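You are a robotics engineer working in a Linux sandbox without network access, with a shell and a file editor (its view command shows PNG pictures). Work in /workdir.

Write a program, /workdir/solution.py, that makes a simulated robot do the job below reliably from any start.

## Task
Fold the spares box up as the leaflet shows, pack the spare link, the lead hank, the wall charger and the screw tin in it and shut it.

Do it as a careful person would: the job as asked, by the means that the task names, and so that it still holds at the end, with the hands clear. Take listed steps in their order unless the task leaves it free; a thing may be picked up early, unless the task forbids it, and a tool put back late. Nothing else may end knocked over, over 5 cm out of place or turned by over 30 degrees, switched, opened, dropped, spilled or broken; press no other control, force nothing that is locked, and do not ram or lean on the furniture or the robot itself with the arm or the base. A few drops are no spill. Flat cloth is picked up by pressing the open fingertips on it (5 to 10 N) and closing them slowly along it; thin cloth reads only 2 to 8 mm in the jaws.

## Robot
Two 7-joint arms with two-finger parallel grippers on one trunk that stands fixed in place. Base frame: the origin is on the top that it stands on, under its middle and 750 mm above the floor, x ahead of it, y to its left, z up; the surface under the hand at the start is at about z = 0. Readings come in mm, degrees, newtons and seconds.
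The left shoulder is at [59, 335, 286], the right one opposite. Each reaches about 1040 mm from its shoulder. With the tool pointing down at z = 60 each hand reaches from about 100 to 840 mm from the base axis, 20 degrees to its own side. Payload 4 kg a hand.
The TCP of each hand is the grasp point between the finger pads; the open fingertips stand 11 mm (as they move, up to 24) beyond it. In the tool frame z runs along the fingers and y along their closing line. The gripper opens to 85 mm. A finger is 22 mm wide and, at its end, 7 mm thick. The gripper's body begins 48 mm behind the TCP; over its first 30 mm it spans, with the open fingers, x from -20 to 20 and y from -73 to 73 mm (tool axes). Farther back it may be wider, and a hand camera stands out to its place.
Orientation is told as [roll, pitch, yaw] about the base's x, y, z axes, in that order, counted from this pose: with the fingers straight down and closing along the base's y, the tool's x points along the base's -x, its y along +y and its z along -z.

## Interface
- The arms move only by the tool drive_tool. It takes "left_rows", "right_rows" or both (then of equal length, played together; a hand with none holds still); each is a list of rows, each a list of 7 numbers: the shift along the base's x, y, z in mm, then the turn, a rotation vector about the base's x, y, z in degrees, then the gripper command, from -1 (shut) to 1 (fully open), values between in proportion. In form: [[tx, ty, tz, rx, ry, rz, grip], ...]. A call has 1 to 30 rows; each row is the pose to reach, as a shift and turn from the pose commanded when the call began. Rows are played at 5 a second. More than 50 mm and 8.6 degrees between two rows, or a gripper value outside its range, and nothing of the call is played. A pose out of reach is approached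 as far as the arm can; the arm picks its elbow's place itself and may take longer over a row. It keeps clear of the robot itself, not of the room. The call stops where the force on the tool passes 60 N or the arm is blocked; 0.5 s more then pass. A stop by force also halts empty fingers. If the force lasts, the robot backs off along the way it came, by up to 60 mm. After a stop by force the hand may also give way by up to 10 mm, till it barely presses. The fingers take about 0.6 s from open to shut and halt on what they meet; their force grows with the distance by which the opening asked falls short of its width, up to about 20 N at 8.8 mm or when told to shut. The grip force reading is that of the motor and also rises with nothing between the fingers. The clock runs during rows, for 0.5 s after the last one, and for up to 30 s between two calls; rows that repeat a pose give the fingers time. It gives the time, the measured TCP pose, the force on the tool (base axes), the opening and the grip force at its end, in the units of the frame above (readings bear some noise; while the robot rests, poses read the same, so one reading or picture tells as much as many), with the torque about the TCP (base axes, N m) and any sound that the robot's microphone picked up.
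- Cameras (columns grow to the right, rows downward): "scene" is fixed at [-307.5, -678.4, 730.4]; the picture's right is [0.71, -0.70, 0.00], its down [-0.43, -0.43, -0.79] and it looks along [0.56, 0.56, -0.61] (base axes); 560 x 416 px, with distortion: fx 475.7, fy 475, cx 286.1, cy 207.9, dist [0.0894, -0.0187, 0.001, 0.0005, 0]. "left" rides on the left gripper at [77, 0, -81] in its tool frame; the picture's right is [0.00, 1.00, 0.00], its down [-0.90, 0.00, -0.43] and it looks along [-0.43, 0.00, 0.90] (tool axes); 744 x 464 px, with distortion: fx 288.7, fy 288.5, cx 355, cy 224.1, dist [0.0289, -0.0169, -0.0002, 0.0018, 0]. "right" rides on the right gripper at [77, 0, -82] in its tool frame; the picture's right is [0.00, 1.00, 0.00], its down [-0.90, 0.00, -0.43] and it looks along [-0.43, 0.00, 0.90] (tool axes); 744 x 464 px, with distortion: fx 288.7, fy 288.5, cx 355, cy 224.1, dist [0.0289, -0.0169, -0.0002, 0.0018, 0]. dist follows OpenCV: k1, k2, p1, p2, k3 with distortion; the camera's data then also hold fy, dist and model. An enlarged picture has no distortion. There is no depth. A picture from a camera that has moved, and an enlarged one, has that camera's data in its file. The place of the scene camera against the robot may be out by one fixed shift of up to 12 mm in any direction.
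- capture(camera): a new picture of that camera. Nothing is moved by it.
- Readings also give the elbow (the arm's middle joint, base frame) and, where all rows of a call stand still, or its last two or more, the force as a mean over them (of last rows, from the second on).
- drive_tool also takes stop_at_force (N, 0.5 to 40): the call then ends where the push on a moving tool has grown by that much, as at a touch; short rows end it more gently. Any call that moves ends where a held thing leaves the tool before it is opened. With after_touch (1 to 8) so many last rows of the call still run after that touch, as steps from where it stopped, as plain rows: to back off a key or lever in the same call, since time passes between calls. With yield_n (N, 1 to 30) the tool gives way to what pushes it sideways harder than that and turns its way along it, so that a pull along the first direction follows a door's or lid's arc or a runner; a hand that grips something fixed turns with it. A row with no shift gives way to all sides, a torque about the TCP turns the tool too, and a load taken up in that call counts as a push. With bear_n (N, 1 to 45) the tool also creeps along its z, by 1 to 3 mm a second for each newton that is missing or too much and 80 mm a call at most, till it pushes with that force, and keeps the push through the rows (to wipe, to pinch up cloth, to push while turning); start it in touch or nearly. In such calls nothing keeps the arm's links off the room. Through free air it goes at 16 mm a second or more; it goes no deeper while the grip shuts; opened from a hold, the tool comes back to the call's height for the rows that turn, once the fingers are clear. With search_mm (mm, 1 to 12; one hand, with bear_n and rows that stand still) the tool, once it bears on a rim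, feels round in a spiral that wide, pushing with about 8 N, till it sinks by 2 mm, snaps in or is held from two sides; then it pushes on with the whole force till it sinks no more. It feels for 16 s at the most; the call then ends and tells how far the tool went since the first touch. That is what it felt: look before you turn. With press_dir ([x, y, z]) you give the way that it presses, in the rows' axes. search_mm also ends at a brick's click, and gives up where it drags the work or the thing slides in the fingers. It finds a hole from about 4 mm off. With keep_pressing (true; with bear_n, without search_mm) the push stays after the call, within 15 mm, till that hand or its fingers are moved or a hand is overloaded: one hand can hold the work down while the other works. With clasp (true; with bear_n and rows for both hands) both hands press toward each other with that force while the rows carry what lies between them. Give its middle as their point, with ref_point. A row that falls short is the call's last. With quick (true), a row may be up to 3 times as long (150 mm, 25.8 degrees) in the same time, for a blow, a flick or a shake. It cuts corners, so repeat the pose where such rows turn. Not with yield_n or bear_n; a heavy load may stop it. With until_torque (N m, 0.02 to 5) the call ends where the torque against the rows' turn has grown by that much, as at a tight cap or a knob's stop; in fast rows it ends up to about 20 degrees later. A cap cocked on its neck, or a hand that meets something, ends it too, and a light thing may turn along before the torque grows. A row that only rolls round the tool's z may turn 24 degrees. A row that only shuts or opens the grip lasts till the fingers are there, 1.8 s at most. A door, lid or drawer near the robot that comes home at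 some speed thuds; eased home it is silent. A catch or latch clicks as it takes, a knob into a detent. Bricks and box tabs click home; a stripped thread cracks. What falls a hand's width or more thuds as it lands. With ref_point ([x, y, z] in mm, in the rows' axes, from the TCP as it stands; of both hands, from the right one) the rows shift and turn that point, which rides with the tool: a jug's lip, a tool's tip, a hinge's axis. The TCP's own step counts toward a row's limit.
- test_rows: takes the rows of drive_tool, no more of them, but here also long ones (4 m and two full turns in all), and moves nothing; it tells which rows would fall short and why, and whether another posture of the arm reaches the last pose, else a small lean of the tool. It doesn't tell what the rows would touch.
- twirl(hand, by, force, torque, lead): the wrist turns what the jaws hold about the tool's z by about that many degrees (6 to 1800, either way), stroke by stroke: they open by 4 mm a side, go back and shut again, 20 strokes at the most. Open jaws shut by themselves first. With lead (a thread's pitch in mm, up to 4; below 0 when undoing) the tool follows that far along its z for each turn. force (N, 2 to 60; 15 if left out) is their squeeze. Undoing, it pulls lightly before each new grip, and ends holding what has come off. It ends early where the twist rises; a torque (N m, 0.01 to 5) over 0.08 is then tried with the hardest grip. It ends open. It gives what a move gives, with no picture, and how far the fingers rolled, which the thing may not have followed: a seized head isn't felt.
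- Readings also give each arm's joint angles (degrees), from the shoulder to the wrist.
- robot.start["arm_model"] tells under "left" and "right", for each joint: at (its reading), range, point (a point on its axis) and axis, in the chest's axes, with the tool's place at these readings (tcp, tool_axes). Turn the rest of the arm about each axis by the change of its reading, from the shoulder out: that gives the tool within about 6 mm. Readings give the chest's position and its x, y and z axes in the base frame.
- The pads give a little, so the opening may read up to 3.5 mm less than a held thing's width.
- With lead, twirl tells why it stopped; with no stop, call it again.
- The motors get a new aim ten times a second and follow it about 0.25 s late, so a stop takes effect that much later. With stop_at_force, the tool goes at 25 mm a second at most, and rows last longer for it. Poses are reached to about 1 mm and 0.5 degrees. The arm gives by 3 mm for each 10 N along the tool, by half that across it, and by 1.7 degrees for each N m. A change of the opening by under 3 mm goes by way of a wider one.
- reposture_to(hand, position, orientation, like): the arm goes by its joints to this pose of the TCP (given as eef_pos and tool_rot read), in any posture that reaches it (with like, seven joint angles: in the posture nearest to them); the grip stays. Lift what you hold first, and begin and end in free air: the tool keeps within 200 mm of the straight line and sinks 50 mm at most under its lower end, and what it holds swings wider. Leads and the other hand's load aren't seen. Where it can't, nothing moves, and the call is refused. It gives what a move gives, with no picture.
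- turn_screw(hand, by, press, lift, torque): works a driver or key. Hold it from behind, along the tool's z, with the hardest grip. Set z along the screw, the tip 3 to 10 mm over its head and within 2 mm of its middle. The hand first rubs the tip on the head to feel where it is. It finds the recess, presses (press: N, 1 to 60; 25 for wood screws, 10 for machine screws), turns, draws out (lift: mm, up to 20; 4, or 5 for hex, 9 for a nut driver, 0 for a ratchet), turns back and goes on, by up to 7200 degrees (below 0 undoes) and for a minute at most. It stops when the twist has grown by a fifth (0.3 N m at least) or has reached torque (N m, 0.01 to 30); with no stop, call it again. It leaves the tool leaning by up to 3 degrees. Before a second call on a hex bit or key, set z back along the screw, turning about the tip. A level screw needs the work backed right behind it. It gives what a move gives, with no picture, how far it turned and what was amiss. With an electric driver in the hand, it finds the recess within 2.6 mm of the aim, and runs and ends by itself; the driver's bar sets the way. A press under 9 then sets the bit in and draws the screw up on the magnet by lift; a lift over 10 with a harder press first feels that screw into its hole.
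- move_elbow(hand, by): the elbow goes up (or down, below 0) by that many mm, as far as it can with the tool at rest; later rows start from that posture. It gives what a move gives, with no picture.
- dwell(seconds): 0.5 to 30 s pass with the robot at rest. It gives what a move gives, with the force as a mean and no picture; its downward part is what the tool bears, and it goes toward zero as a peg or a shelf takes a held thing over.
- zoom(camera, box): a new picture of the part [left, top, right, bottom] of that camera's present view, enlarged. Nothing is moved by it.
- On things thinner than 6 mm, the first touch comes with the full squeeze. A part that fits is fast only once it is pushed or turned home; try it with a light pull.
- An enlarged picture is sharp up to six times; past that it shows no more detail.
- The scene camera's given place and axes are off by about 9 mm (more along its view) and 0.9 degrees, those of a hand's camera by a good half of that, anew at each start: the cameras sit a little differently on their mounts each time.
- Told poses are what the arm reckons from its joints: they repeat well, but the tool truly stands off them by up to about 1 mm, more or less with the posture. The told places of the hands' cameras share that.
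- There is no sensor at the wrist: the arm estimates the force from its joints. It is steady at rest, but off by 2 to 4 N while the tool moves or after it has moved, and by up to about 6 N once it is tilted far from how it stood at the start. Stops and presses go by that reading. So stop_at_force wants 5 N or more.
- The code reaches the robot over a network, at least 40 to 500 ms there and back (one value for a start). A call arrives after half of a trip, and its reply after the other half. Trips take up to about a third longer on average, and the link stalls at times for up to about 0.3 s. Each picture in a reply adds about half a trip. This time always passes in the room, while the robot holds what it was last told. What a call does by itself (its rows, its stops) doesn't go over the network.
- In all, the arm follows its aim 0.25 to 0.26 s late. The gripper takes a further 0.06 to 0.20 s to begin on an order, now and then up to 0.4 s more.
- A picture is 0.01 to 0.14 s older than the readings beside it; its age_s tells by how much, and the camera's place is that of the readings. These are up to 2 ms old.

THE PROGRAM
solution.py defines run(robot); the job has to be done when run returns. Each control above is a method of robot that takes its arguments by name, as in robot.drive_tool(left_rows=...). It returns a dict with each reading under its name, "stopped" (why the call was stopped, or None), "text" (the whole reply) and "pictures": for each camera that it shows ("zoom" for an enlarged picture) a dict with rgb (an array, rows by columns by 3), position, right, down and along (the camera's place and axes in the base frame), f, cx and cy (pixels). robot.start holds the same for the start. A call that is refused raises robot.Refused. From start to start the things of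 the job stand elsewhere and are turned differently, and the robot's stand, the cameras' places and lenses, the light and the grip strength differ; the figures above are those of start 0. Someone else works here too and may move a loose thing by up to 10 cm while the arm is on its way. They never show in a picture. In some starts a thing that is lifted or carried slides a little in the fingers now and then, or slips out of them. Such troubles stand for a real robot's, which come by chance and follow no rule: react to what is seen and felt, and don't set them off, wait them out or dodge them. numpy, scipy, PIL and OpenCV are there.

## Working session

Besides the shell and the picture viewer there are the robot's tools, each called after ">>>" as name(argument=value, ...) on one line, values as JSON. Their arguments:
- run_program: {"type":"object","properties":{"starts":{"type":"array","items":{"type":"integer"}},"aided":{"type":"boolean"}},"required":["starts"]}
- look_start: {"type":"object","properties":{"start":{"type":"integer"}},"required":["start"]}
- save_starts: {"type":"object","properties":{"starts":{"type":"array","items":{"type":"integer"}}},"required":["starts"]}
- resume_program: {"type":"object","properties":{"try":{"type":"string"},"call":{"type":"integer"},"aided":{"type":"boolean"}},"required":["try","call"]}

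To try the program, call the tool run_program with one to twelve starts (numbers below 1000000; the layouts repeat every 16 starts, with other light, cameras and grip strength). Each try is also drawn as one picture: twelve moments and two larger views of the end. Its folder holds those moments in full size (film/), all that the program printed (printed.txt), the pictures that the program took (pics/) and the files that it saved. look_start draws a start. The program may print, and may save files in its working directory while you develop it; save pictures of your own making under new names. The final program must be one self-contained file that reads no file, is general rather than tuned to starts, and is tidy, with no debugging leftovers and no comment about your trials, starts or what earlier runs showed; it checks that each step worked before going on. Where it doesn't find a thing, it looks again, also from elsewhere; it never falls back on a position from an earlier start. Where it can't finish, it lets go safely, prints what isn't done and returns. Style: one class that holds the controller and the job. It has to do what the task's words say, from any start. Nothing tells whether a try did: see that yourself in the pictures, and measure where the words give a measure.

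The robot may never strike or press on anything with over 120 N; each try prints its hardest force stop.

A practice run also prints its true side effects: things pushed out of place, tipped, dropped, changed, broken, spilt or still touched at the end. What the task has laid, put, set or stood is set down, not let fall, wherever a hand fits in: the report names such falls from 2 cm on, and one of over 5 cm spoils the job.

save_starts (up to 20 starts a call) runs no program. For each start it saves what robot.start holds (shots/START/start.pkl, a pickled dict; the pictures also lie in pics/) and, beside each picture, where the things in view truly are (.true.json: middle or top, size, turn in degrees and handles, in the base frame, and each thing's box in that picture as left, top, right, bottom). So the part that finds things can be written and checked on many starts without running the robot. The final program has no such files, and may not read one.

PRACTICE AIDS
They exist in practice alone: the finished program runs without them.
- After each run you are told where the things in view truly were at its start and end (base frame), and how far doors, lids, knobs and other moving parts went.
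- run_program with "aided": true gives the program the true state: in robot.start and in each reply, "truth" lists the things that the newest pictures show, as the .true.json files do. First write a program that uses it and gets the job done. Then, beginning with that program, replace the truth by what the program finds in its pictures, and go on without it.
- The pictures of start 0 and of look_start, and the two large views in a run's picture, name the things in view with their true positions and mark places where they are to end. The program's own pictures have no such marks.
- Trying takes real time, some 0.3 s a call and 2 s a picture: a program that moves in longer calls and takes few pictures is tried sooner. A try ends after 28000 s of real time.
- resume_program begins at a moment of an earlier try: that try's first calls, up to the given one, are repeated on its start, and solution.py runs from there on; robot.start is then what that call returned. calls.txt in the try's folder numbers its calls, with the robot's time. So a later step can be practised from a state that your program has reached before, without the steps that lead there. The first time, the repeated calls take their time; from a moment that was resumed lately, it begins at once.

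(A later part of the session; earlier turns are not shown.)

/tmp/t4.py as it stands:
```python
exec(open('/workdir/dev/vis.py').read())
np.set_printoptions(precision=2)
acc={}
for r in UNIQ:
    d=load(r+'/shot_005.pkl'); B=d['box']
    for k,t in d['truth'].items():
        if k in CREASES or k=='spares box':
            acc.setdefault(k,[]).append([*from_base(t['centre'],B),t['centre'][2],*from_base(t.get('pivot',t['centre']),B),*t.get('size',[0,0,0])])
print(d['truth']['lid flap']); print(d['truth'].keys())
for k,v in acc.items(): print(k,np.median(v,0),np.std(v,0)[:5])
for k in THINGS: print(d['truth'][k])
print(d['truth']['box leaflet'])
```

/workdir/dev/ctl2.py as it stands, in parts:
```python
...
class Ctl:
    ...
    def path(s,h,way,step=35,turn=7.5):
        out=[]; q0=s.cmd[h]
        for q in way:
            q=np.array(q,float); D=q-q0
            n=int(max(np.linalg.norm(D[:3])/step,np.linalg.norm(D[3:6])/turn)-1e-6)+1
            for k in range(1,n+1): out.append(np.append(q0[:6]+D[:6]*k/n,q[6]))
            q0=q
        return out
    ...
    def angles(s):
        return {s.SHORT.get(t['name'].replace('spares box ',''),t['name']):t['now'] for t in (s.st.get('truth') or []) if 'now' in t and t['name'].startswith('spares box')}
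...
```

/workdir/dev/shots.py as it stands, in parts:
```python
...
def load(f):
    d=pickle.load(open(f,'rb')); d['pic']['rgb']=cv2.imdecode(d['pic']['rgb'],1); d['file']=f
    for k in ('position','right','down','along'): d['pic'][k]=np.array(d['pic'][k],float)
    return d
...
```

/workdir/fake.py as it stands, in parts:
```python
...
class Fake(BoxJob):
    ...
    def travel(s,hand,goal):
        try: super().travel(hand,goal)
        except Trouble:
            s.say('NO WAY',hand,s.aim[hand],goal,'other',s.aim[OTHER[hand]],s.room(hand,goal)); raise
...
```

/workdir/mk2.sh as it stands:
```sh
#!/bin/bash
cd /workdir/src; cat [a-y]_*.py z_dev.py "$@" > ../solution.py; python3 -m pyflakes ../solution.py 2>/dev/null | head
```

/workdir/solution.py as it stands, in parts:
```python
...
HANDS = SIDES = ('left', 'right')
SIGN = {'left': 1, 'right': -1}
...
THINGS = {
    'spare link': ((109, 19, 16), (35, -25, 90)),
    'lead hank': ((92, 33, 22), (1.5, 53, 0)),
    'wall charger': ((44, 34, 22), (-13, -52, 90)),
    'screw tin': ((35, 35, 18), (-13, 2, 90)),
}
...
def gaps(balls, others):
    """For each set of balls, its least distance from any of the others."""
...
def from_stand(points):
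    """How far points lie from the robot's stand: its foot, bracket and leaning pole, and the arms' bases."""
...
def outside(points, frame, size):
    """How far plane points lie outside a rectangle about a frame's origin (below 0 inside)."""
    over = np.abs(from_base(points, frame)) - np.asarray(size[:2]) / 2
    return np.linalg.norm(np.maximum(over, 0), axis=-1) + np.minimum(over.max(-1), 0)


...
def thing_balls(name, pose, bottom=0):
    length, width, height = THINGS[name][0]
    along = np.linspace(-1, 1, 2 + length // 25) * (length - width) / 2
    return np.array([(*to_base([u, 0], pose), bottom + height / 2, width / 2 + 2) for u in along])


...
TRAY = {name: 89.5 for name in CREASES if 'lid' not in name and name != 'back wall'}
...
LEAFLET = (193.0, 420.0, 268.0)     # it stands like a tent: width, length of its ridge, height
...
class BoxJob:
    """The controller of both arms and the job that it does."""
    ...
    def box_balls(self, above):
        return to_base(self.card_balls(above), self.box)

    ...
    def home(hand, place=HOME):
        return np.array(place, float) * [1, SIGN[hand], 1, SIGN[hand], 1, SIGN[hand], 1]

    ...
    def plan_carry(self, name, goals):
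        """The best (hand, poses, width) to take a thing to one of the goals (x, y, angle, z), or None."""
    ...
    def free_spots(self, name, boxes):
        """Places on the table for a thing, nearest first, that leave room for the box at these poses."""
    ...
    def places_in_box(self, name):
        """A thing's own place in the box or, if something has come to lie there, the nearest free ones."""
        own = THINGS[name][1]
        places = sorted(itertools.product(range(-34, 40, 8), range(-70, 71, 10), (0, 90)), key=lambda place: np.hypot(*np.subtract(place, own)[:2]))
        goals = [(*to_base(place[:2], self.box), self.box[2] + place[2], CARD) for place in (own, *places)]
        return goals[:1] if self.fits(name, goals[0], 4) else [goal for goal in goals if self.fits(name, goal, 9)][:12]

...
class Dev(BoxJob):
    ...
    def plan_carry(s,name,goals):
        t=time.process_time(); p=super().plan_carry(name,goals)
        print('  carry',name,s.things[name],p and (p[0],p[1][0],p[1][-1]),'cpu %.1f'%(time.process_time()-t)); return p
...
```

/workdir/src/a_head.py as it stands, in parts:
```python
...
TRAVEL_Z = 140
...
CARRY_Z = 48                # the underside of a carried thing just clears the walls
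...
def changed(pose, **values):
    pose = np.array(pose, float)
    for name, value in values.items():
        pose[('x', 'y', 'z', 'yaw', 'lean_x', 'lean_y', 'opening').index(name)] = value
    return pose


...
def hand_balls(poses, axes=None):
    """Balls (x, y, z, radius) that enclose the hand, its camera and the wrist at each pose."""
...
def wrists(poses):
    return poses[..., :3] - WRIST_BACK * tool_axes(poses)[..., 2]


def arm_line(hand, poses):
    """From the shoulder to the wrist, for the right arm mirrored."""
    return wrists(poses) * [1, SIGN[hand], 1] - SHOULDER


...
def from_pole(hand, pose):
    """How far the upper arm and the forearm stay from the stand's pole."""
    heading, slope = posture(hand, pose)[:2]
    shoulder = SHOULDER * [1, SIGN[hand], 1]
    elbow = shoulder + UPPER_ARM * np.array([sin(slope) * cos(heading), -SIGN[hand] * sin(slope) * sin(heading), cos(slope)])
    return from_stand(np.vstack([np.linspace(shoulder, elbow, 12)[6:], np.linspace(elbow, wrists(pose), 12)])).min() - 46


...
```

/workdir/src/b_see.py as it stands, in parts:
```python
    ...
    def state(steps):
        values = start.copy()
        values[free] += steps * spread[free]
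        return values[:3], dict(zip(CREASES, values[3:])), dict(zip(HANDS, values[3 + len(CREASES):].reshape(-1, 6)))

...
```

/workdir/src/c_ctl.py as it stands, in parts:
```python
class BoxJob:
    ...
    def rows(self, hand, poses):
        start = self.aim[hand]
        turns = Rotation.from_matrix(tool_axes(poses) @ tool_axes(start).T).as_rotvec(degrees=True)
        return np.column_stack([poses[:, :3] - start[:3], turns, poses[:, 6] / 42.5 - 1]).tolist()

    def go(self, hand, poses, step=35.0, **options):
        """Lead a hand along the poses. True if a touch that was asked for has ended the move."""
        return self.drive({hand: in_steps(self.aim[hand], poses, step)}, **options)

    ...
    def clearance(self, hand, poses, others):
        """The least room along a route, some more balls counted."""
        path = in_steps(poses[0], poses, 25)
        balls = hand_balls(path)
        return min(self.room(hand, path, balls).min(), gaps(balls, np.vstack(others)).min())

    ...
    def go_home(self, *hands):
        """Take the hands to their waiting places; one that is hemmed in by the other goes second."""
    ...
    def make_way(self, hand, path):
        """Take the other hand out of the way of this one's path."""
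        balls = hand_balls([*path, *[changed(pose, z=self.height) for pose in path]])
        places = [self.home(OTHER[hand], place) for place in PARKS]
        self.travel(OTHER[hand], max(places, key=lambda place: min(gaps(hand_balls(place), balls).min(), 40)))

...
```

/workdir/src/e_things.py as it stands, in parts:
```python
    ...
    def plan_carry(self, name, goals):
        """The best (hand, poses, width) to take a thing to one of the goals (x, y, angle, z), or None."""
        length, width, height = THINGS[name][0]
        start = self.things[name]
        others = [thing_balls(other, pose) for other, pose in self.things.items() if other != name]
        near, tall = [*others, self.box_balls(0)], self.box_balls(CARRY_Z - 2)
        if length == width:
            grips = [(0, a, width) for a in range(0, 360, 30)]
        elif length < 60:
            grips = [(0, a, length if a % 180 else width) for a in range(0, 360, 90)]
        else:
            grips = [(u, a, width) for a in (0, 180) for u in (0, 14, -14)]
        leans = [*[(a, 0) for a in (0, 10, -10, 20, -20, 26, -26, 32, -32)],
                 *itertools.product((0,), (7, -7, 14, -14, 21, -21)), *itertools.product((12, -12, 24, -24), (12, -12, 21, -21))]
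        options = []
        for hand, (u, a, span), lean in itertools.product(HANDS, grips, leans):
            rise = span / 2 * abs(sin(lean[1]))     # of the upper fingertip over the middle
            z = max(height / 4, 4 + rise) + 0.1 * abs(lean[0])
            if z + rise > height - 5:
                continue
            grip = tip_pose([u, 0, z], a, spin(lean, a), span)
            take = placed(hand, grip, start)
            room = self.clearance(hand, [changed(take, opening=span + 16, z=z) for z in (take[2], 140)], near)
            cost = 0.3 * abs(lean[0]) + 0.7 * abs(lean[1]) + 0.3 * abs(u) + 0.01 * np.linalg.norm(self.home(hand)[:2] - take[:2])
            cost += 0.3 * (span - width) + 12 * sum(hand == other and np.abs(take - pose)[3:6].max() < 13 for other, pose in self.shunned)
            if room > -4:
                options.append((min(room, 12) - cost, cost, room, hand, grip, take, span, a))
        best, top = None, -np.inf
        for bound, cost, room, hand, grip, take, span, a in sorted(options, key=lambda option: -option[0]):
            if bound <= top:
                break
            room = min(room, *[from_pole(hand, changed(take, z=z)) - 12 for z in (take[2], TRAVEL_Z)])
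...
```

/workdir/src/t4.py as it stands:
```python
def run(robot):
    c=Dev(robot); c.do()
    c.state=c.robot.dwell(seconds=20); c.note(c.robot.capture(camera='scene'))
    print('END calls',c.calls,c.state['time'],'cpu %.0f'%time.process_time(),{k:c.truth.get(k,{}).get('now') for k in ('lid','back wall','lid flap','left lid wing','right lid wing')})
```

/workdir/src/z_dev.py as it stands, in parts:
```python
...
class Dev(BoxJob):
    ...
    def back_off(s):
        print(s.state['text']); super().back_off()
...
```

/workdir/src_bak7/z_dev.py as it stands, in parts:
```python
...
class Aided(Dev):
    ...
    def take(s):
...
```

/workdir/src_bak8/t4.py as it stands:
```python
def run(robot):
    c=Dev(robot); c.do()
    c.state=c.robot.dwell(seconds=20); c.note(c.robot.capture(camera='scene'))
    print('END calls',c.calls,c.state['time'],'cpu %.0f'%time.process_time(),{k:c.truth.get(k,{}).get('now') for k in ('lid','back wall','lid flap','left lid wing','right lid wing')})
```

View /workdir/runs/076_start32/film.png

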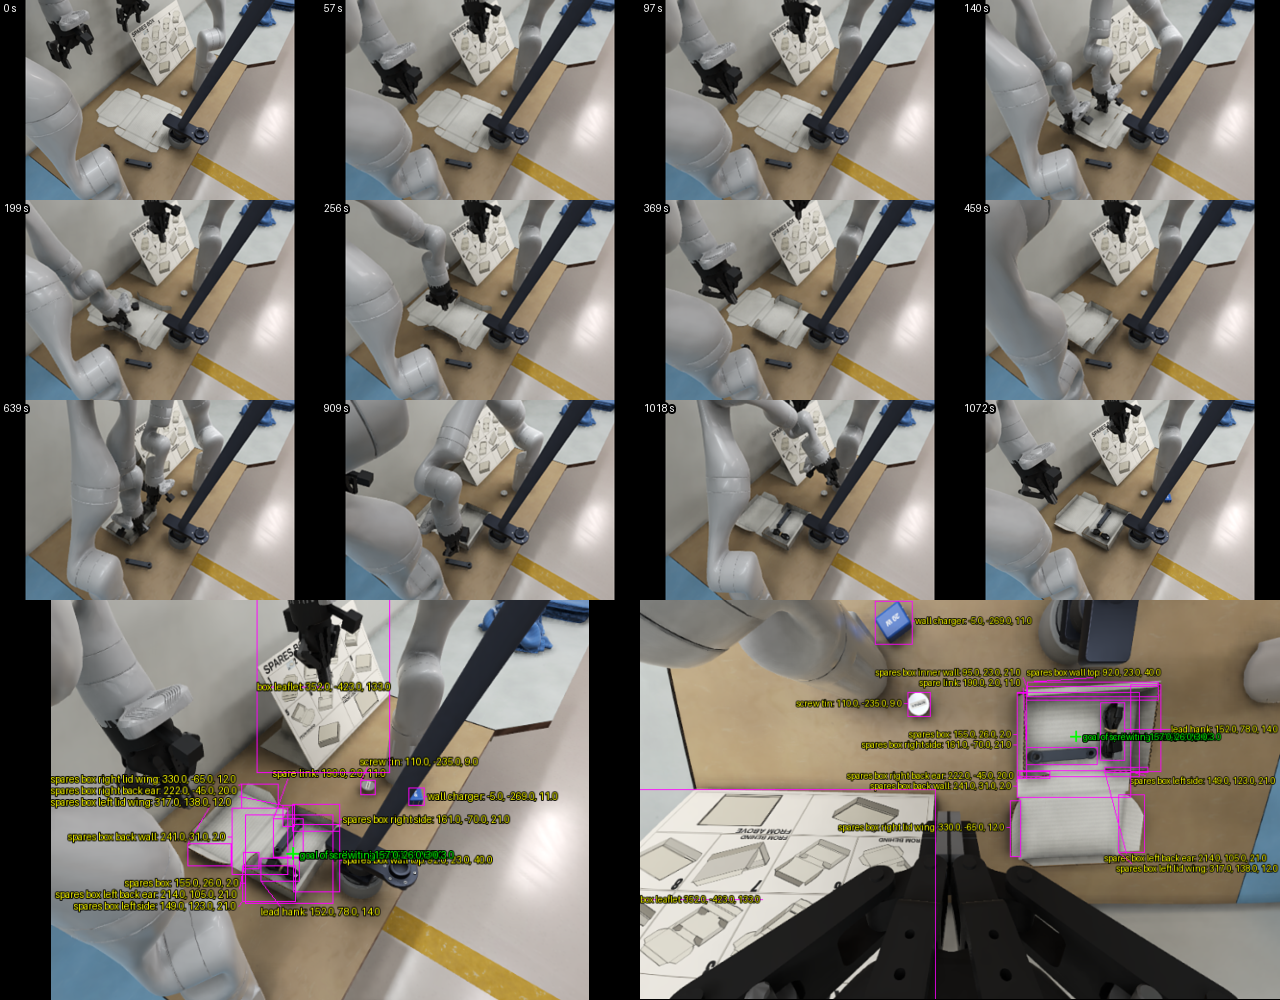

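```bash
cd /workdir; cat dev/arm.py; ls dev; cat runs/076_start32/printed.txt | tail -20; grep -h "carry" runs/07[0-9]_start*/log.txt | cut -c1-60 | awk '{print $2,$3,$4,$5,$6,$7,$8}' | sort | uniq | head -120 | column -c 200
```

```text
import sys; sys.path.insert(0,'/workdir')
import pickle, numpy as np
from solution import *
print=builtins.print
M=pickle.load(open('/workdir/shots/2/start.pkl','rb'))['arm_model']
LIM=np.array(M['left']['range'])
def fk(hand,q):
    m=M[hand]; R=np.eye(3); t=np.zeros(3); ax=[];pt=[]
    for a,p,d in zip(np.array(m['axis']),np.array(m['point']),np.array(q)-m['at']):
        ax.append(R@a); pt.append(R@p+t+[0,0,286]); B=turn(a*d); t=t+R@(p-B@p); R=R@B
    return R@m['tcp']+t+[0,0,286], R@np.array(m['tool_axes']).T, np.array(ax), np.array(pt)
def track(hand,q,poses,w=np.ones(7)):
    q=np.array(q,float); out=[]
    for pose in poses:
        for _ in range(4):
            p,R,ax,pt=fk(hand,q)
            e=np.r_[(pose[:3]-p)/1000,Rotation.from_matrix(tool_axes(pose)@R.T).as_rotvec()]
            J=np.vstack([np.cross(ax,p-pt).T/1000,ax.T]); ww=w.copy()
            for _ in range(3):
                dq=np.degrees(ww*(J.T@np.linalg.solve((J*ww)@J.T+1e-5*np.eye(6),e)))
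                bad=(q+dq<LIM[:,0])|(q+dq>LIM[:,1])
                if not bad.any(): break
                ww[bad]=0
            q=np.clip(q+dq,LIM[:,0],LIM[:,1])
        out.append((q.copy(),np.linalg.norm(fk(hand,q)[0]-pose[:3])))
    return out
if __name__=='__main__':
    for hand,q,p0,seq in (('left',[-7.7,18.8,-45.6,83.3,13.4,83.3,142.1],[432.5,157.7,341.8,0,0,0,0],[([210,190,330,0,12,0,0],[-18.7,-8.7,-43.4,108.7,-10.5,88.7,157.6]),([230,110,310,180,0,0,0],[-61.5,-41.5,-60.2,108.0,-35.3,94.8,5.5]),([230,60,310,270,0,0,0],[-61.5,-41.2,-68.5,102.1,-37.6,94.5,-94.3]),([210,190,330,0,12,0,0],[-10.8,-7.4,-37.3,108.7,-9.7,88.4,155.5])]),
        ('right',[-49.3,20.4,-83.3,98.8,20.6,79.4,142.6],[385.5,-250.8,330,0,0,0,0],[([210,-190,330,0,12,0,0],[-69.5,15.2,-116.7,108.6,4.7,86.4,130.4]),([230,-110,310,-180,0,0,0],[-85.5,3.0,-135.8,108.2,2.2,74.0,-51.0]),([230,-60,310,-270,0,0,0],[-84.3,-4.2,-135.2,102.7,-3.0,74.2,-139.9])])):
        p0=np.array(p0,float)
        for p1,obs in seq:
            p1=np.array(p1,float); r=track(hand,q,np.linspace(p0,p1,30))[-1]; print(hand,r[0],np.array(obs),round(r[1],1)); q=obs; p0=p1
arm.py
base.py
ctl.py
ctl2.py
e1.py
e10.py
e11.py
e12.py
e13.py
e14.py
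e15.py
e2.py
e3.py
e4.py
e5.py
e6.py
e7.py
e8.py
e9.py
evalbox.py
evalleaf.py
evalthing.py
ops.py
ops2.py
shots.py
true_local.json
true_pose.json
vis.pybash: column: command not found
```

```bash
cd /workdir; cat > dev/cover.py <<'EOF'
import sys,time,pickle,builtins
sys.path.insert(0,'/workdir')
import solution as S
from solution import *
print=builtins.print
class R:
    Refused=KeyError
    start=pickle.load(open('/workdir/shots/0/start.pkl','rb'))
def job(box=(160,35,0),leaflet=(352,-423,0),wall=490,edge=486):
    c=BoxJob(R()); c.box=np.array(box,float); c.leaflet=None if leaflet is None else np.array(leaflet,float); c.wall_x=wall; c.edge_x=edge
    c.angles.update(TRAY); c.angles.update({'left lid wing':46,'right lid wing':46,'lid flap':90})
    c.aim={h:c.home(h) for h in HANDS}; return c
if __name__=='__main__':
    c=job(); side=int(sys.argv[1]); names=[n for n in THINGS if any(a in n for a in sys.argv[2:])] or list(THINGS)
    for name in names:
        L,W,H=THINGS[name][0]; print(name); t=time.time()
        xs=range(-30,260,35)
        print('     ',*['%6d'%x for x in xs])
        for y in range(170,410,30):
            row=[]
            for x in xs:
                cell=''
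                for a in ((0,30,60,90,120,150) if L>60 else (0,30,60) if L!=W else (0,)):
                    pose=np.array([x,side*y,a],float); body=thing_balls(name,pose)
                    if (from_stand(body)-body[:,3]).min()<2 or body[:,0].min()<-50 or gaps(body,c.box_balls(0))<0 or outside(body,c.leaflet,LEAFLET).min()<20: cell+=' '; continue
                    c.things={name:pose}
                    p=c.plan_carry(name,c.places_in_box(name)); k='b'
                    if p is None: p=c.plan_carry(name,c.free_spots(name,[c.box])); k='t'
                    cell+='X' if p is None else (k if SIGN[p[0]]==side else k.upper())
                row.append('%6s'%cell)
            print('%5d'%(side*y),*row,flush=True)
        print('%.0fs'%(time.time()-t))
EOF
(python3 dev/cover.py -1 link hank > /tmp/c1.txt &  python3 dev/cover.py -1 charger tin > /tmp/c2.txt; wait); cat /tmp/c1.txt /tmp/c2.txt
python3 - <<'EOF'
import glob,json,re,collections
D=collections.defaultdict(set)
for f in glob.glob('/workdir/runs/0[5-7]*_start*/log.txt'):
    s=int(f.split('start')[1].split('/')[0])%16
    for l in open(f):
        m=re.match(r'\s+carry (\w+ \w+) \[\s*(-?[\d.]+)\s+(-?[\d.]+)\s+(-?[\d.]+)',l)
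        if m: D[s].add((m[1].split()[1],*[int(round(float(v)/10)*10) for v in m.groups()[1:3]]))
for s in sorted(D): print(s,sorted(D[s]))
EOF
```

```text
spare link
         -30      5     40     75    110    145    180    215    250
wall charger
         -30      5     40     75    110    145    180    215    250
0 [('charger', 0, -270), ('charger', 30, -220), ('hank', 200, 300), ('hank', 210, 210), ('hank', 210, 220), ('link', 80, 180), ('link', 80, 190), ('tin', 110, -240)]
1 [('charger', 70, -150), ('hank', 250, 260), ('link', 10, 220), ('tin', 150, -160)]
2 [('charger', 270, 200), ('charger', 270, 210), ('hank', 40, -210), ('hank', 50, -220), ('link', 200, -150), ('link', 210, -200), ('tin', 90, 250)]
3 [('charger', 150, 160), ('charger', 160, 160), ('charger', 170, 240), ('charger', 200, 240), ('hank', 40, -220), ('hank', 40, -210), ('link', 240, -240), ('tin', 70, 220), ('tin', 70, 230)]
4 [('charger', 120, -200), ('hank', 150, 210), ('hank', 150, 220), ('link', 20, 170), ('tin', 190, -190)]
5 [('charger', 10, -180), ('hank', 300, 240), ('hank', 310, 140), ('link', 20, 160), ('tin', 210, -210)]
6 [('charger', 10, -160), ('charger', 30, -240), ('hank', 210, 180), ('hank', 220, 270), ('hank', 230, 270), ('link', 20, 150), ('link', 380, 270), ('tin', 180, -270)]
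8 [('charger', 10, -180), ('hank', 160, 220), ('link', 20, 170), ('tin', 170, -260)]
9 [('charger', 50, -200), ('hank', 270, 170), ('hank', 320, 240), ('link', 130, 220), ('tin', 130, -260)]
10 [('charger', 220, 190), ('charger', 250, 270), ('hank', 40, -250), ('link', 180, -260), ('link', 240, -240), ('tin', 130, 180), ('tin', 180, 260)]
11 [('charger', 100, -190), ('hank', 160, 210), ('link', 40, 170), ('tin', 180, -180), ('tin', 180, -170)]
12 [('charger', 30, -230), ('hank', 210, 140), ('hank', 300, 240), ('link', 150, 220), ('tin', 180, -260), ('tin', 210, -310)]
13 [('charger', 0, -180), ('hank', 250, 180), ('hank', 350, 300), ('link', 60, 150), ('link', 230, 260), ('tin', 170, -280)]
14 [('charger', 140, 180), ('charger', 150, 180), ('charger', 170, 180), ('charger', 200, 250), ('charger', 220, 150), ('charger', 220, 240), ('charger', 260, 220), ('hank', 20, -190), ('hank', 30, -200), ('link', 180, -210), ('tin', 120, 190)]
15 [('charger', 100, -230), ('hank', 200, 220), ('link', 30, 180), ('link', 300, 300), ('tin', 190, -260)]Traceback (most recent call last):
  File "/workdir/dev/cover.py", line 27, in <module>
    p=c.plan_carry(name,c.places_in_box(name)); k='b'
  File "/workdir/solution.py", line 1336, in plan_carry
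    self.clearance(hand, [changed(put, opening=span + 10)], others) + 6,
    ~~~~~~~~~~~~~~^^^^^^^^^^^^^^^^^^^^^^^^^^^^^^^^^^^^^^^^^^^^^^^^^
  File "/workdir/solution.py", line 766, in clearance
    return min(self.room(hand, path, balls).min(), gaps(balls, np.vstack(others)).min())
                                                               ~~~~~~~~~^^^^^^^^
    return _nx.concatenate(arrs, 0, dtype=dtype, casting=casting)
           ~~~~~~~~~~~~~~~^^^^^^^^^^^^^^^^^^^^^^^^^^^^^^^^^^^^^^^
ValueError: need at least one array to concatenate
Traceback (most recent call last):
  File "/workdir/dev/cover.py", line 27, in <module>
    p=c.plan_carry(name,c.places_in_box(name)); k='b'
  File "/workdir/solution.py", line 1336, in plan_carry
    self.clearance(hand, [changed(put, opening=span + 10)], others) + 6,
    ~~~~~~~~~~~~~~^^^^^^^^^^^^^^^^^^^^^^^^^^^^^^^^^^^^^^^^^^^^^^^^^
  File "/workdir/solution.py", line 766, in clearance
    return min(self.room(hand, path, balls).min(), gaps(balls, np.vstack(others)).min())
                                                               ~~~~~~~~~^^^^^^^^
ValueError: need at least one array to concatenate
```

```bash
cd /workdir; cp -r src src_bak9; python3 - <<'EOF'
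import re
p='src/e_things.py'; s=open(p).read()
old=s[s.index("        others = [thing_balls(other, pose)"):s.index("        if length == width:")]
new='''        others = [self.box_balls(20), *[thing_balls(other, pose) for other, pose in self.things.items() if other != name]]
        near, tall = [*others, self.box_balls(0)], self.box_balls(CARRY_Z - 2)
'''
s=s.replace(old,new)
old=s[s.index("        leans = [*[(a, 0)"):s.index("        options = []")]
new='''        leans = itertools.product((0, 10, 20, 27, 34, 41, 48, 55, -10, -20, -27, -34, -41, -48, -55), (0, 7, 14, 21, -7, -14, -21))
'''
s=s.replace(old,new)
s=s.replace('''            room = self.clearance(hand, [changed(take, opening=span + 16, z=z) for z in (take[2], 140)], near)
''','''            way_in = [changed(take, opening=span + 16, z=z) for z in (take[2], TRAVEL_Z)]
            body = hand_balls(way_in[0])[0]
            room = min(self.room(hand, way_in).min(), (body[:, 2] - body[:, 3])[body[:, 3] > 12].min())
            room = min(room, self.clearance(hand, way_in, near)) if room > -4 else room
''')
open(p,'w').write(s)
EOF
./mk2.sh t4.py; (timeout 550 python3 dev/cover.py -1 link hank > /tmp/c1.txt &  timeout 550 python3 dev/cover.py -1 charger tin > /tmp/c2.txt; wait); cat /tmp/c1.txt /tmp/c2.txt
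```

```text
spare link
         -30      5     40     75    110    145    180    215    250
 -170    B   BBBBBB BBBBBB BBBBBB BBBBBB BBBBBB BBbBBB bbbb B Bbb  b
 -200    B   BBBBBB BBBbBB BBBbBB BBBBBB BBBBBB BBBBBB  BBb         
 -230    B   BBBbBB BBB  B BB  BB BBbbBB BBBBBB BBBBBB   BB         
 -260    B   BBB    Bb     X    B B   BB BBbBBB BBBBBB    B         
 -290    B     X                            BBB BBBBBB    B         
 -320    B                                 bbB  BBBBBB    B         
 -350    X                                 bX   BBBBBB    B         
 -380    X       XX                XX     Bbt   BBBBBB    B         
229s
lead hank
         -30      5     40     75    110    145    180    215    250
 -170   BBB  BBBBBB BBBBBB BBBBBB BBBBBB BBBBBB BBBBBB bBBbbb bbb  b
 -200   BBB  BBBBbB BBBBBB BBBBBB BBBBBB BBBBBB BBBBBB  bBBB        
 -230   BBb  BBBbbB BBBbbB BBB BB BBBbBB BBBBBB BBBBBB   BBB        
 -260   BBb  BBB                  B   BB BBBBBB BBBBBB   BBB        
 -290   BBb                                 bBB BBBBBB   BBB        
 -320   XBX                                 bb  BBBBBB   BBB        
wall charger
         -30      5     40     75    110    145    180    215    250
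 -170    BBB    BBB    BBB    BBB    BBB    BBB    bbb    bbb    bbb
 -200    BBB    BBB    BBB    BBB    BBB    BBB    BBB    BbB       
 -230    BBB    BBB    BBB    bBB    BBB    BBB    BBB    BBB       
 -260    BBB    BbB                  BBB    BBB    BBB    BBB       
 -290    Bbb                                BBB    BBB    BBB       
 -320    bXb                                BBB    BBB    BBB       
 -350    XXb                                BBB    BBB    BBB       
 -380    XXX                                BBB    BBB    BBB       
157s
screw tin
         -30      5     40     75    110    145    180    215    250
 -170      B      B      B      B      B      B      b      b      b
 -200      B      B      B      B      B      B      B      b       
 -230      B      B      B      B      B      B      B      B       
 -260      B      b                    B      B      B      B       
 -290      b                                  B      B      B       
 -320      b                                  B      B      B       
 -350      X                                  B      B      B       
 -380      X      X                           B      B      B       
121s
```

```bash
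cd /workdir; cat > src/t10.py <<'EOF'
class T(Dev):
    only=None
    def room(s,hand,poses,balls=None):
        r=super().room(hand,poses,balls); return r if s.only in (None,hand) else r*0-99
def run(robot):
    c=T(robot); c.verbose=False
    rng=np.random.default_rng(int(abs(robot.start['left_eef_pos'][0])*10))
    flipped='box leaflet' not in c.truth or c.truth['box leaflet']['centre'][0]<0
    side=-1 if flipped else 1
    if not flipped: c.wall_x=490; c.leaflet=np.array([*c.truth['box leaflet']['centre'][:2],c.truth['box leaflet']['yaw']+90.])
    else: c.leaflet=np.array([-115,350,0.])
    c.edge_x=486; c.box=np.array([160,35,0.]); c.angles.update(TRAY); c.angles.update({'left lid wing':46,'right lid wing':46,'lid flap':90})
    for h in HANDS: c.go(h,[changed(c.aim[h],z=max(c.aim[h][2],330))])
    c.go_home(); n=0
    while n<22:
        name=list(THINGS)[rng.integers(4)]
        pose=np.array([rng.uniform(-30,170),side*rng.uniform(170,350),rng.uniform(0,180)]); body=thing_balls(name,pose)
        g=(from_stand(body)-body[:,3]).min()
        if g<2 or g>50 or body[:,0].min()<-50: continue
        n+=1
        for hand in HANDS:
            c.things={name:pose}; c.only=hand
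            p=c.plan_carry(name,c.places_in_box(name)) or c.plan_carry(name,c.free_spots(name,[c.box])); c.only=None
            if p is None: print('RES',name,pose,hand,'none'); continue
            _,path,span=p; stage='way'
            b=hand_balls([changed(path[0],z=z,opening=span+16) for z in (path[0,2]+26,90,140)])
            info='base %s pole %.0f wrist %s span %.0f'%((from_stand(b)-b[...,3]).min(1).round(),from_pole(hand,changed(path[0],z=140)),wrists(changed(path[0],z=140)).round(),np.linalg.norm(arm_line(hand,path[0])))
            try:
                c.make_way(hand,path); stage='travel'
                c.travel(hand,changed(path[0],z=120,opening=span+16)); stage='down'
                c.go(hand,[changed(path[0],z=path[0,2]+26,opening=span+16)]); stage='carry'
                t=c.robot.test_rows(**{hand+'_rows':c.rows(hand,np.array([changed(path[0],opening=span+16)]))})['text']
                path[:,6]=span
                c.go(hand,[*path[1:-1],changed(path[-1],z=path[-1,2]+24)],25); stage='home'
                c.go_home(hand); print('RES',name,pose,hand,'own' if SIGN[hand]==side else 'cross','OK',path[0].round(),info,t[:150].replace('\n',' '))
            except Trouble as e:
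                print('RES',name,pose,hand,'own' if SIGN[hand]==side else 'cross','FAIL',stage,e,path[0].round(),info,[l for l in c.state['text'].splitlines() if 'short' in l],'berth',c.berth)
                c.berth=4
                try: c.back_off()
                except Trouble as e: print('back off failed',e)
EOF
./mk2.sh t10.py
```

```text
(no output)
```

>>> run_program(starts=[2,0,3,4], aided=true)

```text
start 2: the program ran to its end; ended at 1496 s after 363 calls; force stops 0; side effects: none; picture: runs/077_start2/film.png
truly, at the start (base frame, mm): spares box middle [161.0, -3.0, 2.0], turned 91.0 degrees; spare link middle [208.0, -195.0, 8.0], turned 178.0 degrees; spares box inside top [159.0, -3.0, 3.0], turned 91.0 degrees; lead hank middle [42.0, -208.0, 11.0], turned 150.0 degrees; wall charger middle [270.0, 207.0, 11.0], turned 126.0 degrees; screw tin middle [88.0, 246.0, 9.0], turned 84.0 degrees; spares box right front ear middle [246.0, 113.0, 2.0], turned to 0.0 degrees (shut 90.0, open 0.0); spares box left front ear middle [249.0, -117.0, 2.0], turned to 0.0 degrees (shut 90.0, open 0.0); spares box inner wall middle [291.0, -1.0, 2.0], turned to 0.0 degrees (shut 90.0, open 0.0); spares box wall top middle [269.0, -2.0, 2.0], turned to -0.0 degrees (shut 90.0, open 0.0); spares box right side middle [159.0, 113.0, 2.0], turned to 0.0 degrees (shut 90.0, open 0.0); spares box front wall middle [247.0, -2.0, 2.0], turned to -0.0 degrees (shut 90.0, open 0.0); spares box left side middle [162.0, -119.0, 2.0], turned to 0.0 degrees (shut 90.0, open 0.0)
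truly, at the end (base frame, mm): spares box middle [161.0, -3.0, 2.0], turned 91.0 degrees; spare link middle [208.0, -195.0, 8.0], turned 178.0 degrees; spares box inside top [159.0, -3.0, 3.0], turned 91.0 degrees; lead hank middle [42.0, -208.0, 11.0], turned 150.0 degrees; wall charger middle [270.0, 207.0, 11.0], turned 126.0 degrees; screw tin middle [88.0, 246.0, 9.0], turned 84.0 degrees; spares box left front ear middle [249.0, -117.0, 2.0], turned to 0.0 degrees (shut 90.0, open 0.0); spares box left side middle [162.0, -119.0, 2.0], turned to 0.0 degrees (shut 90.0, open 0.0); spares box left back ear middle [77.0, -119.0, 2.0], turned to 0.0 degrees (shut 90.0, open 0.0); spares box front wall middle [247.0, -2.0, 2.0], turned to -0.0 degrees (shut 90.0, open 0.0); spares box wall top middle [269.0, -2.0, 2.0], turned to -0.0 degrees (shut 90.0, open 0.0); spares box inner wall middle [291.0, -1.0, 2.0], turned to 0.0 degrees (shut 90.0, open 0.0); spares box back wall middle [75.0, -4.0, 2.0], turned to -0.0 degrees (shut 90.0, open 0.0); spares box left lid wing middle [-7.0, -111.0, 2.0], turned to 0.0 degrees (shut 90.0, open 0.0); spares box lid middle [-5.0, -5.0, 2.0], turned to -0.0 degrees (shut 90.0, open 0.0); spares box right front ear middle [246.0, 113.0, 2.0], turned to 0.0 degrees (shut 90.0, open 0.0)
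truly, parts that move: spares box right front ear turns from 90 (shut) to 0 (open) degrees: 0 at the start, 0 to 0 on the way, 0 at the end; spares box left front ear turns from 90 (shut) to 0 (open) degrees: 0 at the start, 0 to 0 on the way, 0 at the end; spares box inner wall turns from 90 (shut) to 0 (open) degrees: 0 at the start, 0 to 0 on the way, 0 at the end; spares box wall top turns from 90 (shut) to 0 (open) degrees: -0 at the start, -0 to -0 on the way, -0 at the end; spares box right side turns from 90 (shut) to 0 (open) degrees: 0 at the start, 0 to 0 on the way, 0 at the end; spares box front wall turns from 90 (shut) to 0 (open) degrees: -0 at the start, -0 to -0 on the way, -0 at the end; spares box left side turns from 90 (shut) to 0 (open) degrees: 0 at the start, 0 to 0 on the way, 0 at the end; spares box right back ear turns from 90 (shut) to 0 (open) degrees: 0 at the start, 0 to 0 on the way, 0 at the end

start 0: the program ran to its end; ended at 1511 s after 371 calls; force stops 0; side effects: none; picture: runs/077_start0/film.png
truly, at the start (base frame, mm): spares box middle [169.0, -8.0, 2.0], turned -86.0 degrees; spare link middle [83.0, 185.0, 8.0], turned 21.0 degrees; spares box inside top [171.0, -8.0, 3.0], turned -86.0 degrees; lead hank middle [213.0, 215.0, 11.0], turned -23.0 degrees; wall charger middle [30.0, -215.0, 11.0], turned -66.0 degrees; box leaflet middle [352.0, -424.0, 133.0], turned -91.0 degrees; spares box right lid wing middle [344.0, -103.0, 2.0], turned to 0.0 degrees (shut 90.0, open 0.0); spares box left lid wing middle [331.0, 109.0, 2.0], turned to 0.0 degrees (shut 90.0, open 0.0); spares box right back ear middle [261.0, -118.0, 2.0], turned to 0.0 degrees (shut 90.0, open 0.0); spares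 box lid flap middle [411.0, 7.0, 2.0], turned to 0.0 degrees (shut 90.0, open 0.0); spares box lid middle [335.0, 3.0, 2.0], turned to -0.0 degrees (shut 90.0, open 0.0); spares box left back ear middle [246.0, 113.0, 2.0], turned to 0.0 degrees (shut 90.0, open 0.0); spares box right side middle [176.0, -123.0, 2.0], turned to 0.0 degrees (shut 90.0, open 0.0); spares box back wall middle [255.0, -2.0, 2.0], turned to -0.0 degrees (shut 90.0, open 0.0); spares box left side middle [162.0, 107.0, 2.0], turned to 0.0 degrees (shut 90.0, open 0.0); spares box right front ear middle [90.0, -129.0, 2.0], turned to 0.0 degrees (shut 90.0, open 0.0)
truly, at the end (base frame, mm): spares box middle [169.0, -8.0, 2.0], turned -86.0 degrees; spare link middle [83.0, 185.0, 8.0], turned 21.0 degrees; spares box inside top [171.0, -8.0, 3.0], turned -86.0 degrees; lead hank middle [213.0, 215.0, 11.0], turned -23.0 degrees; wall charger middle [30.0, -215.0, 11.0], turned -66.0 degrees; screw tin middle [110.0, -235.0, 9.0], turned -73.0 degrees; spares box right side middle [176.0, -123.0, 2.0], turned to 0.0 degrees (shut 90.0, open 0.0); spares box right back ear middle [261.0, -118.0, 2.0], turned to 0.0 degrees (shut 90.0, open 0.0); spares box right front ear middle [90.0, -129.0, 2.0], turned to 0.0 degrees (shut 90.0, open 0.0); spares box right lid wing middle [344.0, -103.0, 2.0], turned to 0.0 degrees (shut 90.0, open 0.0); box leaflet middle [352.0, -424.0, 133.0], turned -91.0 degrees; spares box back wall middle [255.0, -2.0, 2.0], turned to -0.0 degrees (shut 90.0, open 0.0); spares box front wall middle [83.0, -13.0, 2.0], turned to -0.0 degrees (shut 90.0, open 0.0); spares box left lid wing middle [331.0, 109.0, 2.0], turned to 0.0 degrees (shut 90.0, open 0.0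); spares box left back ear middle [246.0, 113.0, 2.0], turned to 0.0 degrees (shut 90.0, open 0.0); spares box lid middle [335.0, 3.0, 2.0], turned to -0.0 degrees (shut 90.0, open 0.0)
truly, parts that move: spares box right lid wing turns from 90 (shut) to 0 (open) degrees: 0 at the start, 0 to 0 on the way, 0 at the end; spares box left lid wing turns from 90 (shut) to 0 (open) degrees: 0 at the start, 0 to 0 on the way, 0 at the end; spares box right back ear turns from 90 (shut) to 0 (open) degrees: 0 at the start, 0 to 0 on the way, 0 at the end; spares box lid flap turns from 90 (shut) to 0 (open) degrees: 0 at the start, 0 to 0 on the way, 0 at the end; spares box lid turns from 90 (shut) to 0 (open) degrees: -0 at the start, -0 to -0 on the way, -0 at the end; spares box left back ear turns from 90 (shut) to 0 (open) degrees: 0 at the start, 0 to 0 on the way, 0 at the end; spares box right side turns from 90 (shut) to 0 (open) degrees: 0 at the start, 0 to 0 on the way, 0 at the end; spares box back wall turns from 90 (shut) to 0 (open) degrees: -0 at the start, -0 to -0 on the way, -0 at the end

start 3: the program ran to its end; ended at 1395 s after 372 calls; force stops 0; side effects: none; picture: runs/077_start3/film.png
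truly, at the start (base frame, mm): spares box middle [166.0, -21.0, 2.0], turned 86.0 degrees; spare link middle [236.0, -241.0, 8.0], turned 164.0 degrees; spares box inside top [165.0, -21.0, 3.0], turned 86.0 degrees; lead hank middle [43.0, -215.0, 11.0], turned 146.0 degrees; wall charger middle [152.0, 163.0, 11.0], turned 111.0 degrees; screw tin middle [73.0, 227.0, 9.0], turned 84.0 degrees; spares box right front ear middle [262.0, 87.0, 2.0], turned to 0.0 degrees (shut 90.0, open 0.0); spares box inner wall middle [296.0, -31.0, 2.0], turned to 0.0 degrees (shut 90.0, open 0.0); spares box wall top middle [274.0, -30.0, 2.0], turned to -0.0 degrees (shut 90.0, open 0.0); spares box front wall middle [252.0, -28.0, 2.0], turned to -0.0 degrees (shut 90.0, open 0.0); spares box right side middle [175.0, 94.0, 2.0], turned to 0.0 degrees (shut 90.0, open 0.0); spares box left front ear middle [244.0, -143.0, 2.0], turned to 0.0 degrees (shut 90.0, open 0.0); spares box right back ear middle [91.0, 100.0, 2.0], turned to 0.0 degrees (shut 90.0, open 0.0); spares box left side middle [157.0, -136.0, 2.0], turned to 0.0 degrees (shut 90.0, open 0.0); spares box back wall middle [81.0, -14.0, 2.0], turned to -0.0 degrees (shut 90.0, open 0.0)
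truly, at the end (base frame, mm): spares box middle [166.0, -21.0, 2.0], turned 86.0 degrees; spare link middle [236.0, -241.0, 8.0], turned 164.0 degrees; spares box inside top [165.0, -21.0, 3.0], turned 86.0 degrees; lead hank middle [43.0, -215.0, 11.0], turned 146.0 degrees; wall charger middle [152.0, 163.0, 11.0], turned 111.0 degrees; screw tin middle [73.0, 227.0, 9.0], turned 84.0 degrees; spares box left front ear middle [244.0, -143.0, 2.0], turned to 0.0 degrees (shut 90.0, open 0.0); spares box left side middle [157.0, -136.0, 2.0], turned to 0.0 degrees (shut 90.0, open 0.0); spares box left back ear middle [73.0, -129.0, 2.0], turned to 0.0 degrees (shut 90.0, open 0.0); spares box front wall middle [252.0, -28.0, 2.0], turned to -0.0 degrees (shut 90.0, open 0.0); spares box wall top middle [274.0, -30.0, 2.0], turned to -0.0 degrees (shut 90.0, open 0.0); spares box inner wall middle [296.0, -31.0, 2.0], turned to 0.0 degrees (shut 90.0, open 0.0); spares box back wall middle [81.0, -14.0, 2.0], turned to -0.0 degrees (shut 90.0, open 0.0); spares box left lid wing middle [-10.0, -114.0, 2.0], turned to 0.0 degrees (shut 90.0, open 0.0); spares box right front ear middle [262.0, 87.0, 2.0], turned to 0.0 degrees (shut 90.0, open 0.0); spares box right side middle [175.0, 94.0, 2.0], turned to 0.0 degrees (shut 90.0, open 0.0)
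truly, parts that move: spares box right front ear turns from 90 (shut) to 0 (open) degrees: 0 at the start, 0 to 0 on the way, 0 at the end; spares box inner wall turns from 90 (shut) to 0 (open) degrees: 0 at the start, 0 to 0 on the way, 0 at the end; spares box wall top turns from 90 (shut) to 0 (open) degrees: -0 at the start, -0 to -0 on the way, -0 at the end; spares box front wall turns from 90 (shut) to 0 (open) degrees: -0 at the start, -0 to -0 on the way, -0 at the end; spares box right side turns from 90 (shut) to 0 (open) degrees: 0 at the start, 0 to 0 on the way, 0 at the end; spares box left front ear turns from 90 (shut) to 0 (open) degrees: 0 at the start, 0 to 0 on the way, 0 at the end; spares box right back ear turns from 90 (shut) to 0 (open) degrees: 0 at the start, 0 to 0 on the way, 0 at the end; spares box left side turns from 90 (shut) to 0 (open) degrees: 0 at the start, 0 to 0 on the way, 0 at the end

start 4: the program ran to its end; ended at 1400 s after 372 calls; force stops 0; side effects: none; picture: runs/077_start4/film.png
truly, at the start (base frame, mm): spares box middle [197.0, -7.0, 2.0], turned -102.0 degrees; spare link middle [16.0, 170.0, 8.0], turned 26.0 degrees; spares box inside top [199.0, -8.0, 3.0], turned -102.0 degrees; lead hank middle [154.0, 215.0, 11.0], turned -15.0 degrees; spares box right lid wing middle [340.0, -146.0, 2.0], turned to 0.0 degrees (shut 90.0, open 0.0); spares box lid flap middle [434.0, -58.0, 2.0], turned to 0.0 degrees (shut 90.0, open 0.0); spares box left lid wing middle [384.0, 61.0, 2.0], turned to 0.0 degrees (shut 90.0, open 0.0); spares box lid middle [360.0, -42.0, 2.0], turned to -0.0 degrees (shut 90.0, open 0.0); spares box left back ear middle [304.0, 88.0, 2.0], turned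 to 0.0 degrees (shut 90.0, open 0.0); spares box right back ear middle [256.0, -138.0, 2.0], turned to 0.0 degrees (shut 90.0, open 0.0); box leaflet middle [357.0, -409.0, 133.0], turned -82.0 degrees; spares box back wall middle [281.0, -25.0, 2.0], turned to -0.0 degrees (shut 90.0, open 0.0); spares box left side middle [221.0, 106.0, 2.0], turned to 0.0 degrees (shut 90.0, open 0.0); spares box right side middle [173.0, -120.0, 2.0], turned to 0.0 degrees (shut 90.0, open 0.0); spares box left front ear middle [137.0, 124.0, 2.0], turned to 0.0 degrees (shut 90.0, open 0.0); spares box right front ear middle [88.0, -102.0, 2.0], turned to 0.0 degrees (shut 90.0, open 0.0)
truly, at the end (base frame, mm): spares box middle [197.0, -7.0, 2.0], turned -102.0 degrees; spare link middle [16.0, 170.0, 8.0], turned 26.0 degrees; spares box inside top [199.0, -8.0, 3.0], turned -102.0 degrees; lead hank middle [154.0, 215.0, 11.0], turned -15.0 degrees; wall charger middle [116.0, -201.0, 11.0], turned -122.0 degrees; screw tin middle [186.0, -190.0, 9.0], turned -91.0 degrees; spares box right back ear middle [256.0, -138.0, 2.0], turned to 0.0 degrees (shut 90.0, open 0.0); spares box right side middle [173.0, -120.0, 2.0], turned to 0.0 degrees (shut 90.0, open 0.0); spares box right lid wing middle [340.0, -146.0, 2.0], turned to 0.0 degrees (shut 90.0, open 0.0); box leaflet middle [357.0, -409.0, 133.0], turned -82.0 degrees; spares box right front ear middle [88.0, -102.0, 2.0], turned to 0.0 degrees (shut 90.0, open 0.0); spares box back wall middle [281.0, -25.0, 2.0], turned to -0.0 degrees (shut 90.0, open 0.0); spares box lid middle [360.0, -42.0, 2.0], turned to -0.0 degrees (shut 90.0, open 0.0); spares box front wall middle [113.0, 11.0, 2.0], turned to -0.0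 degrees (shut 90.0, open 0.0); spares box wall top middle [91.0, 15.0, 2.0], turned to -0.0 degrees (shut 90.0, open 0.0); spares box inner wall middle [70.0, 20.0, 2.0], turned to 0.0 degrees (shut 90.0, open 0.0)
truly, parts that move: spares box right lid wing turns from 90 (shut) to 0 (open) degrees: 0 at the start, 0 to 0 on the way, 0 at the end; spares box lid flap turns from 90 (shut) to 0 (open) degrees: 0 at the start, 0 to 0 on the way, 0 at the end; spares box left lid wing turns from 90 (shut) to 0 (open) degrees: 0 at the start, 0 to 0 on the way, 0 at the end; spares box lid turns from 90 (shut) to 0 (open) degrees: -0 at the start, -0 to -0 on the way, -0 at the end; spares box left back ear turns from 90 (shut) to 0 (open) degrees: 0 at the start, 0 to 0 on the way, 0 at the end; spares box right back ear turns from 90 (shut) to 0 (open) degrees: 0 at the start, 0 to 0 on the way, 0 at the end; spares box back wall turns from 90 (shut) to 0 (open) degrees: -0 at the start, -0 to -0 on the way, -0 at the end; spares box left side turns from 90 (shut) to 0 (open) degrees: 0 at the start, 0 to 0 on the way, 0 at the end
```

```bash
cd /workdir; cat runs/077_start*/log.txt | grep RES | awk '{k=($0~/ none$/)?"none":(($0~/ own /)?"own":"cross") (($0~/FAIL/)?" fail":" ok"); n[k]++} END{for(k in n) print k,n[k]}'; cat runs/077_start*/log.txt | grep RES | grep -E "FAIL|none" | cut -c5-330; cat runs/077_start*/log.txt | grep RES | grep " OK " | sed 's/.*span [0-9]* //' | sort | uniq -c | sort -rn | head; cat runs/077_start*/log.txt | grep -c REFUSED
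```

```text
none 11
cross ok 79
cross fail 3
own fail 1
own ok 82
wall charger [-26.8 302.4  75.2] right cross FAIL travel the right hand has no free way [-28. 297.  31. -15.  -4. -14.  44.] base [9. 9. 9.] pole 47 wrist [-47. 225. 440.] span 567 [] berth 4
lead hank [ -1.8 286.5 112.8] left none
lead hank [ -1.8 286.5 112.8] right none
spare link [ -20.6 -327.   121.7] left none
spare link [ -20.6 -327.   121.7] right none
wall charger [  33.1 -239.1   97.9] left cross FAIL travel the left hand has no free way [  29. -229.   29.   98.  -11.   26.   34.] base [5. 5. 5.] pole 13 wrist [-26. -95. 414.] span 434 [] berth 4
spare link [ -18.1 -314.9   93.6] left none
spare link [ -18.1 -314.9   93.6] right none
screw tin [ -16.8 -317.9  119.9] left none
lead hank [ -14.8 -301.8   75.5] left none
lead hank [ -14.8 -301.8   75.5] right own FAIL carry an arm cannot reach its pose [ -13. -274.   30. -105.   -5.   36.   33.] base [0. 0. 0.] pole 25 wrist [-38. -91. 388.] span 259 ["right hand out of reach, approached as far as the arm can: row 2 (row 2: the arm would meet the robot's body; short by 6.0 mm and 2.0 degrees
screw tin [-12.1 348.9 174.8] left none
screw tin [-12.1 348.9 174.8] right none
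spare link [119.5 281.   32.2] right cross FAIL travel the right hand has no free way [ 138.  293.   29. -148.   17.   11.   19.] base [0. 0. 0.] pole 113 wrist [228. 349. 431.] span 701 [] berth 4
screw tin [-29.2 313.5 167.5] left none
    161 every row is in reach
31
```

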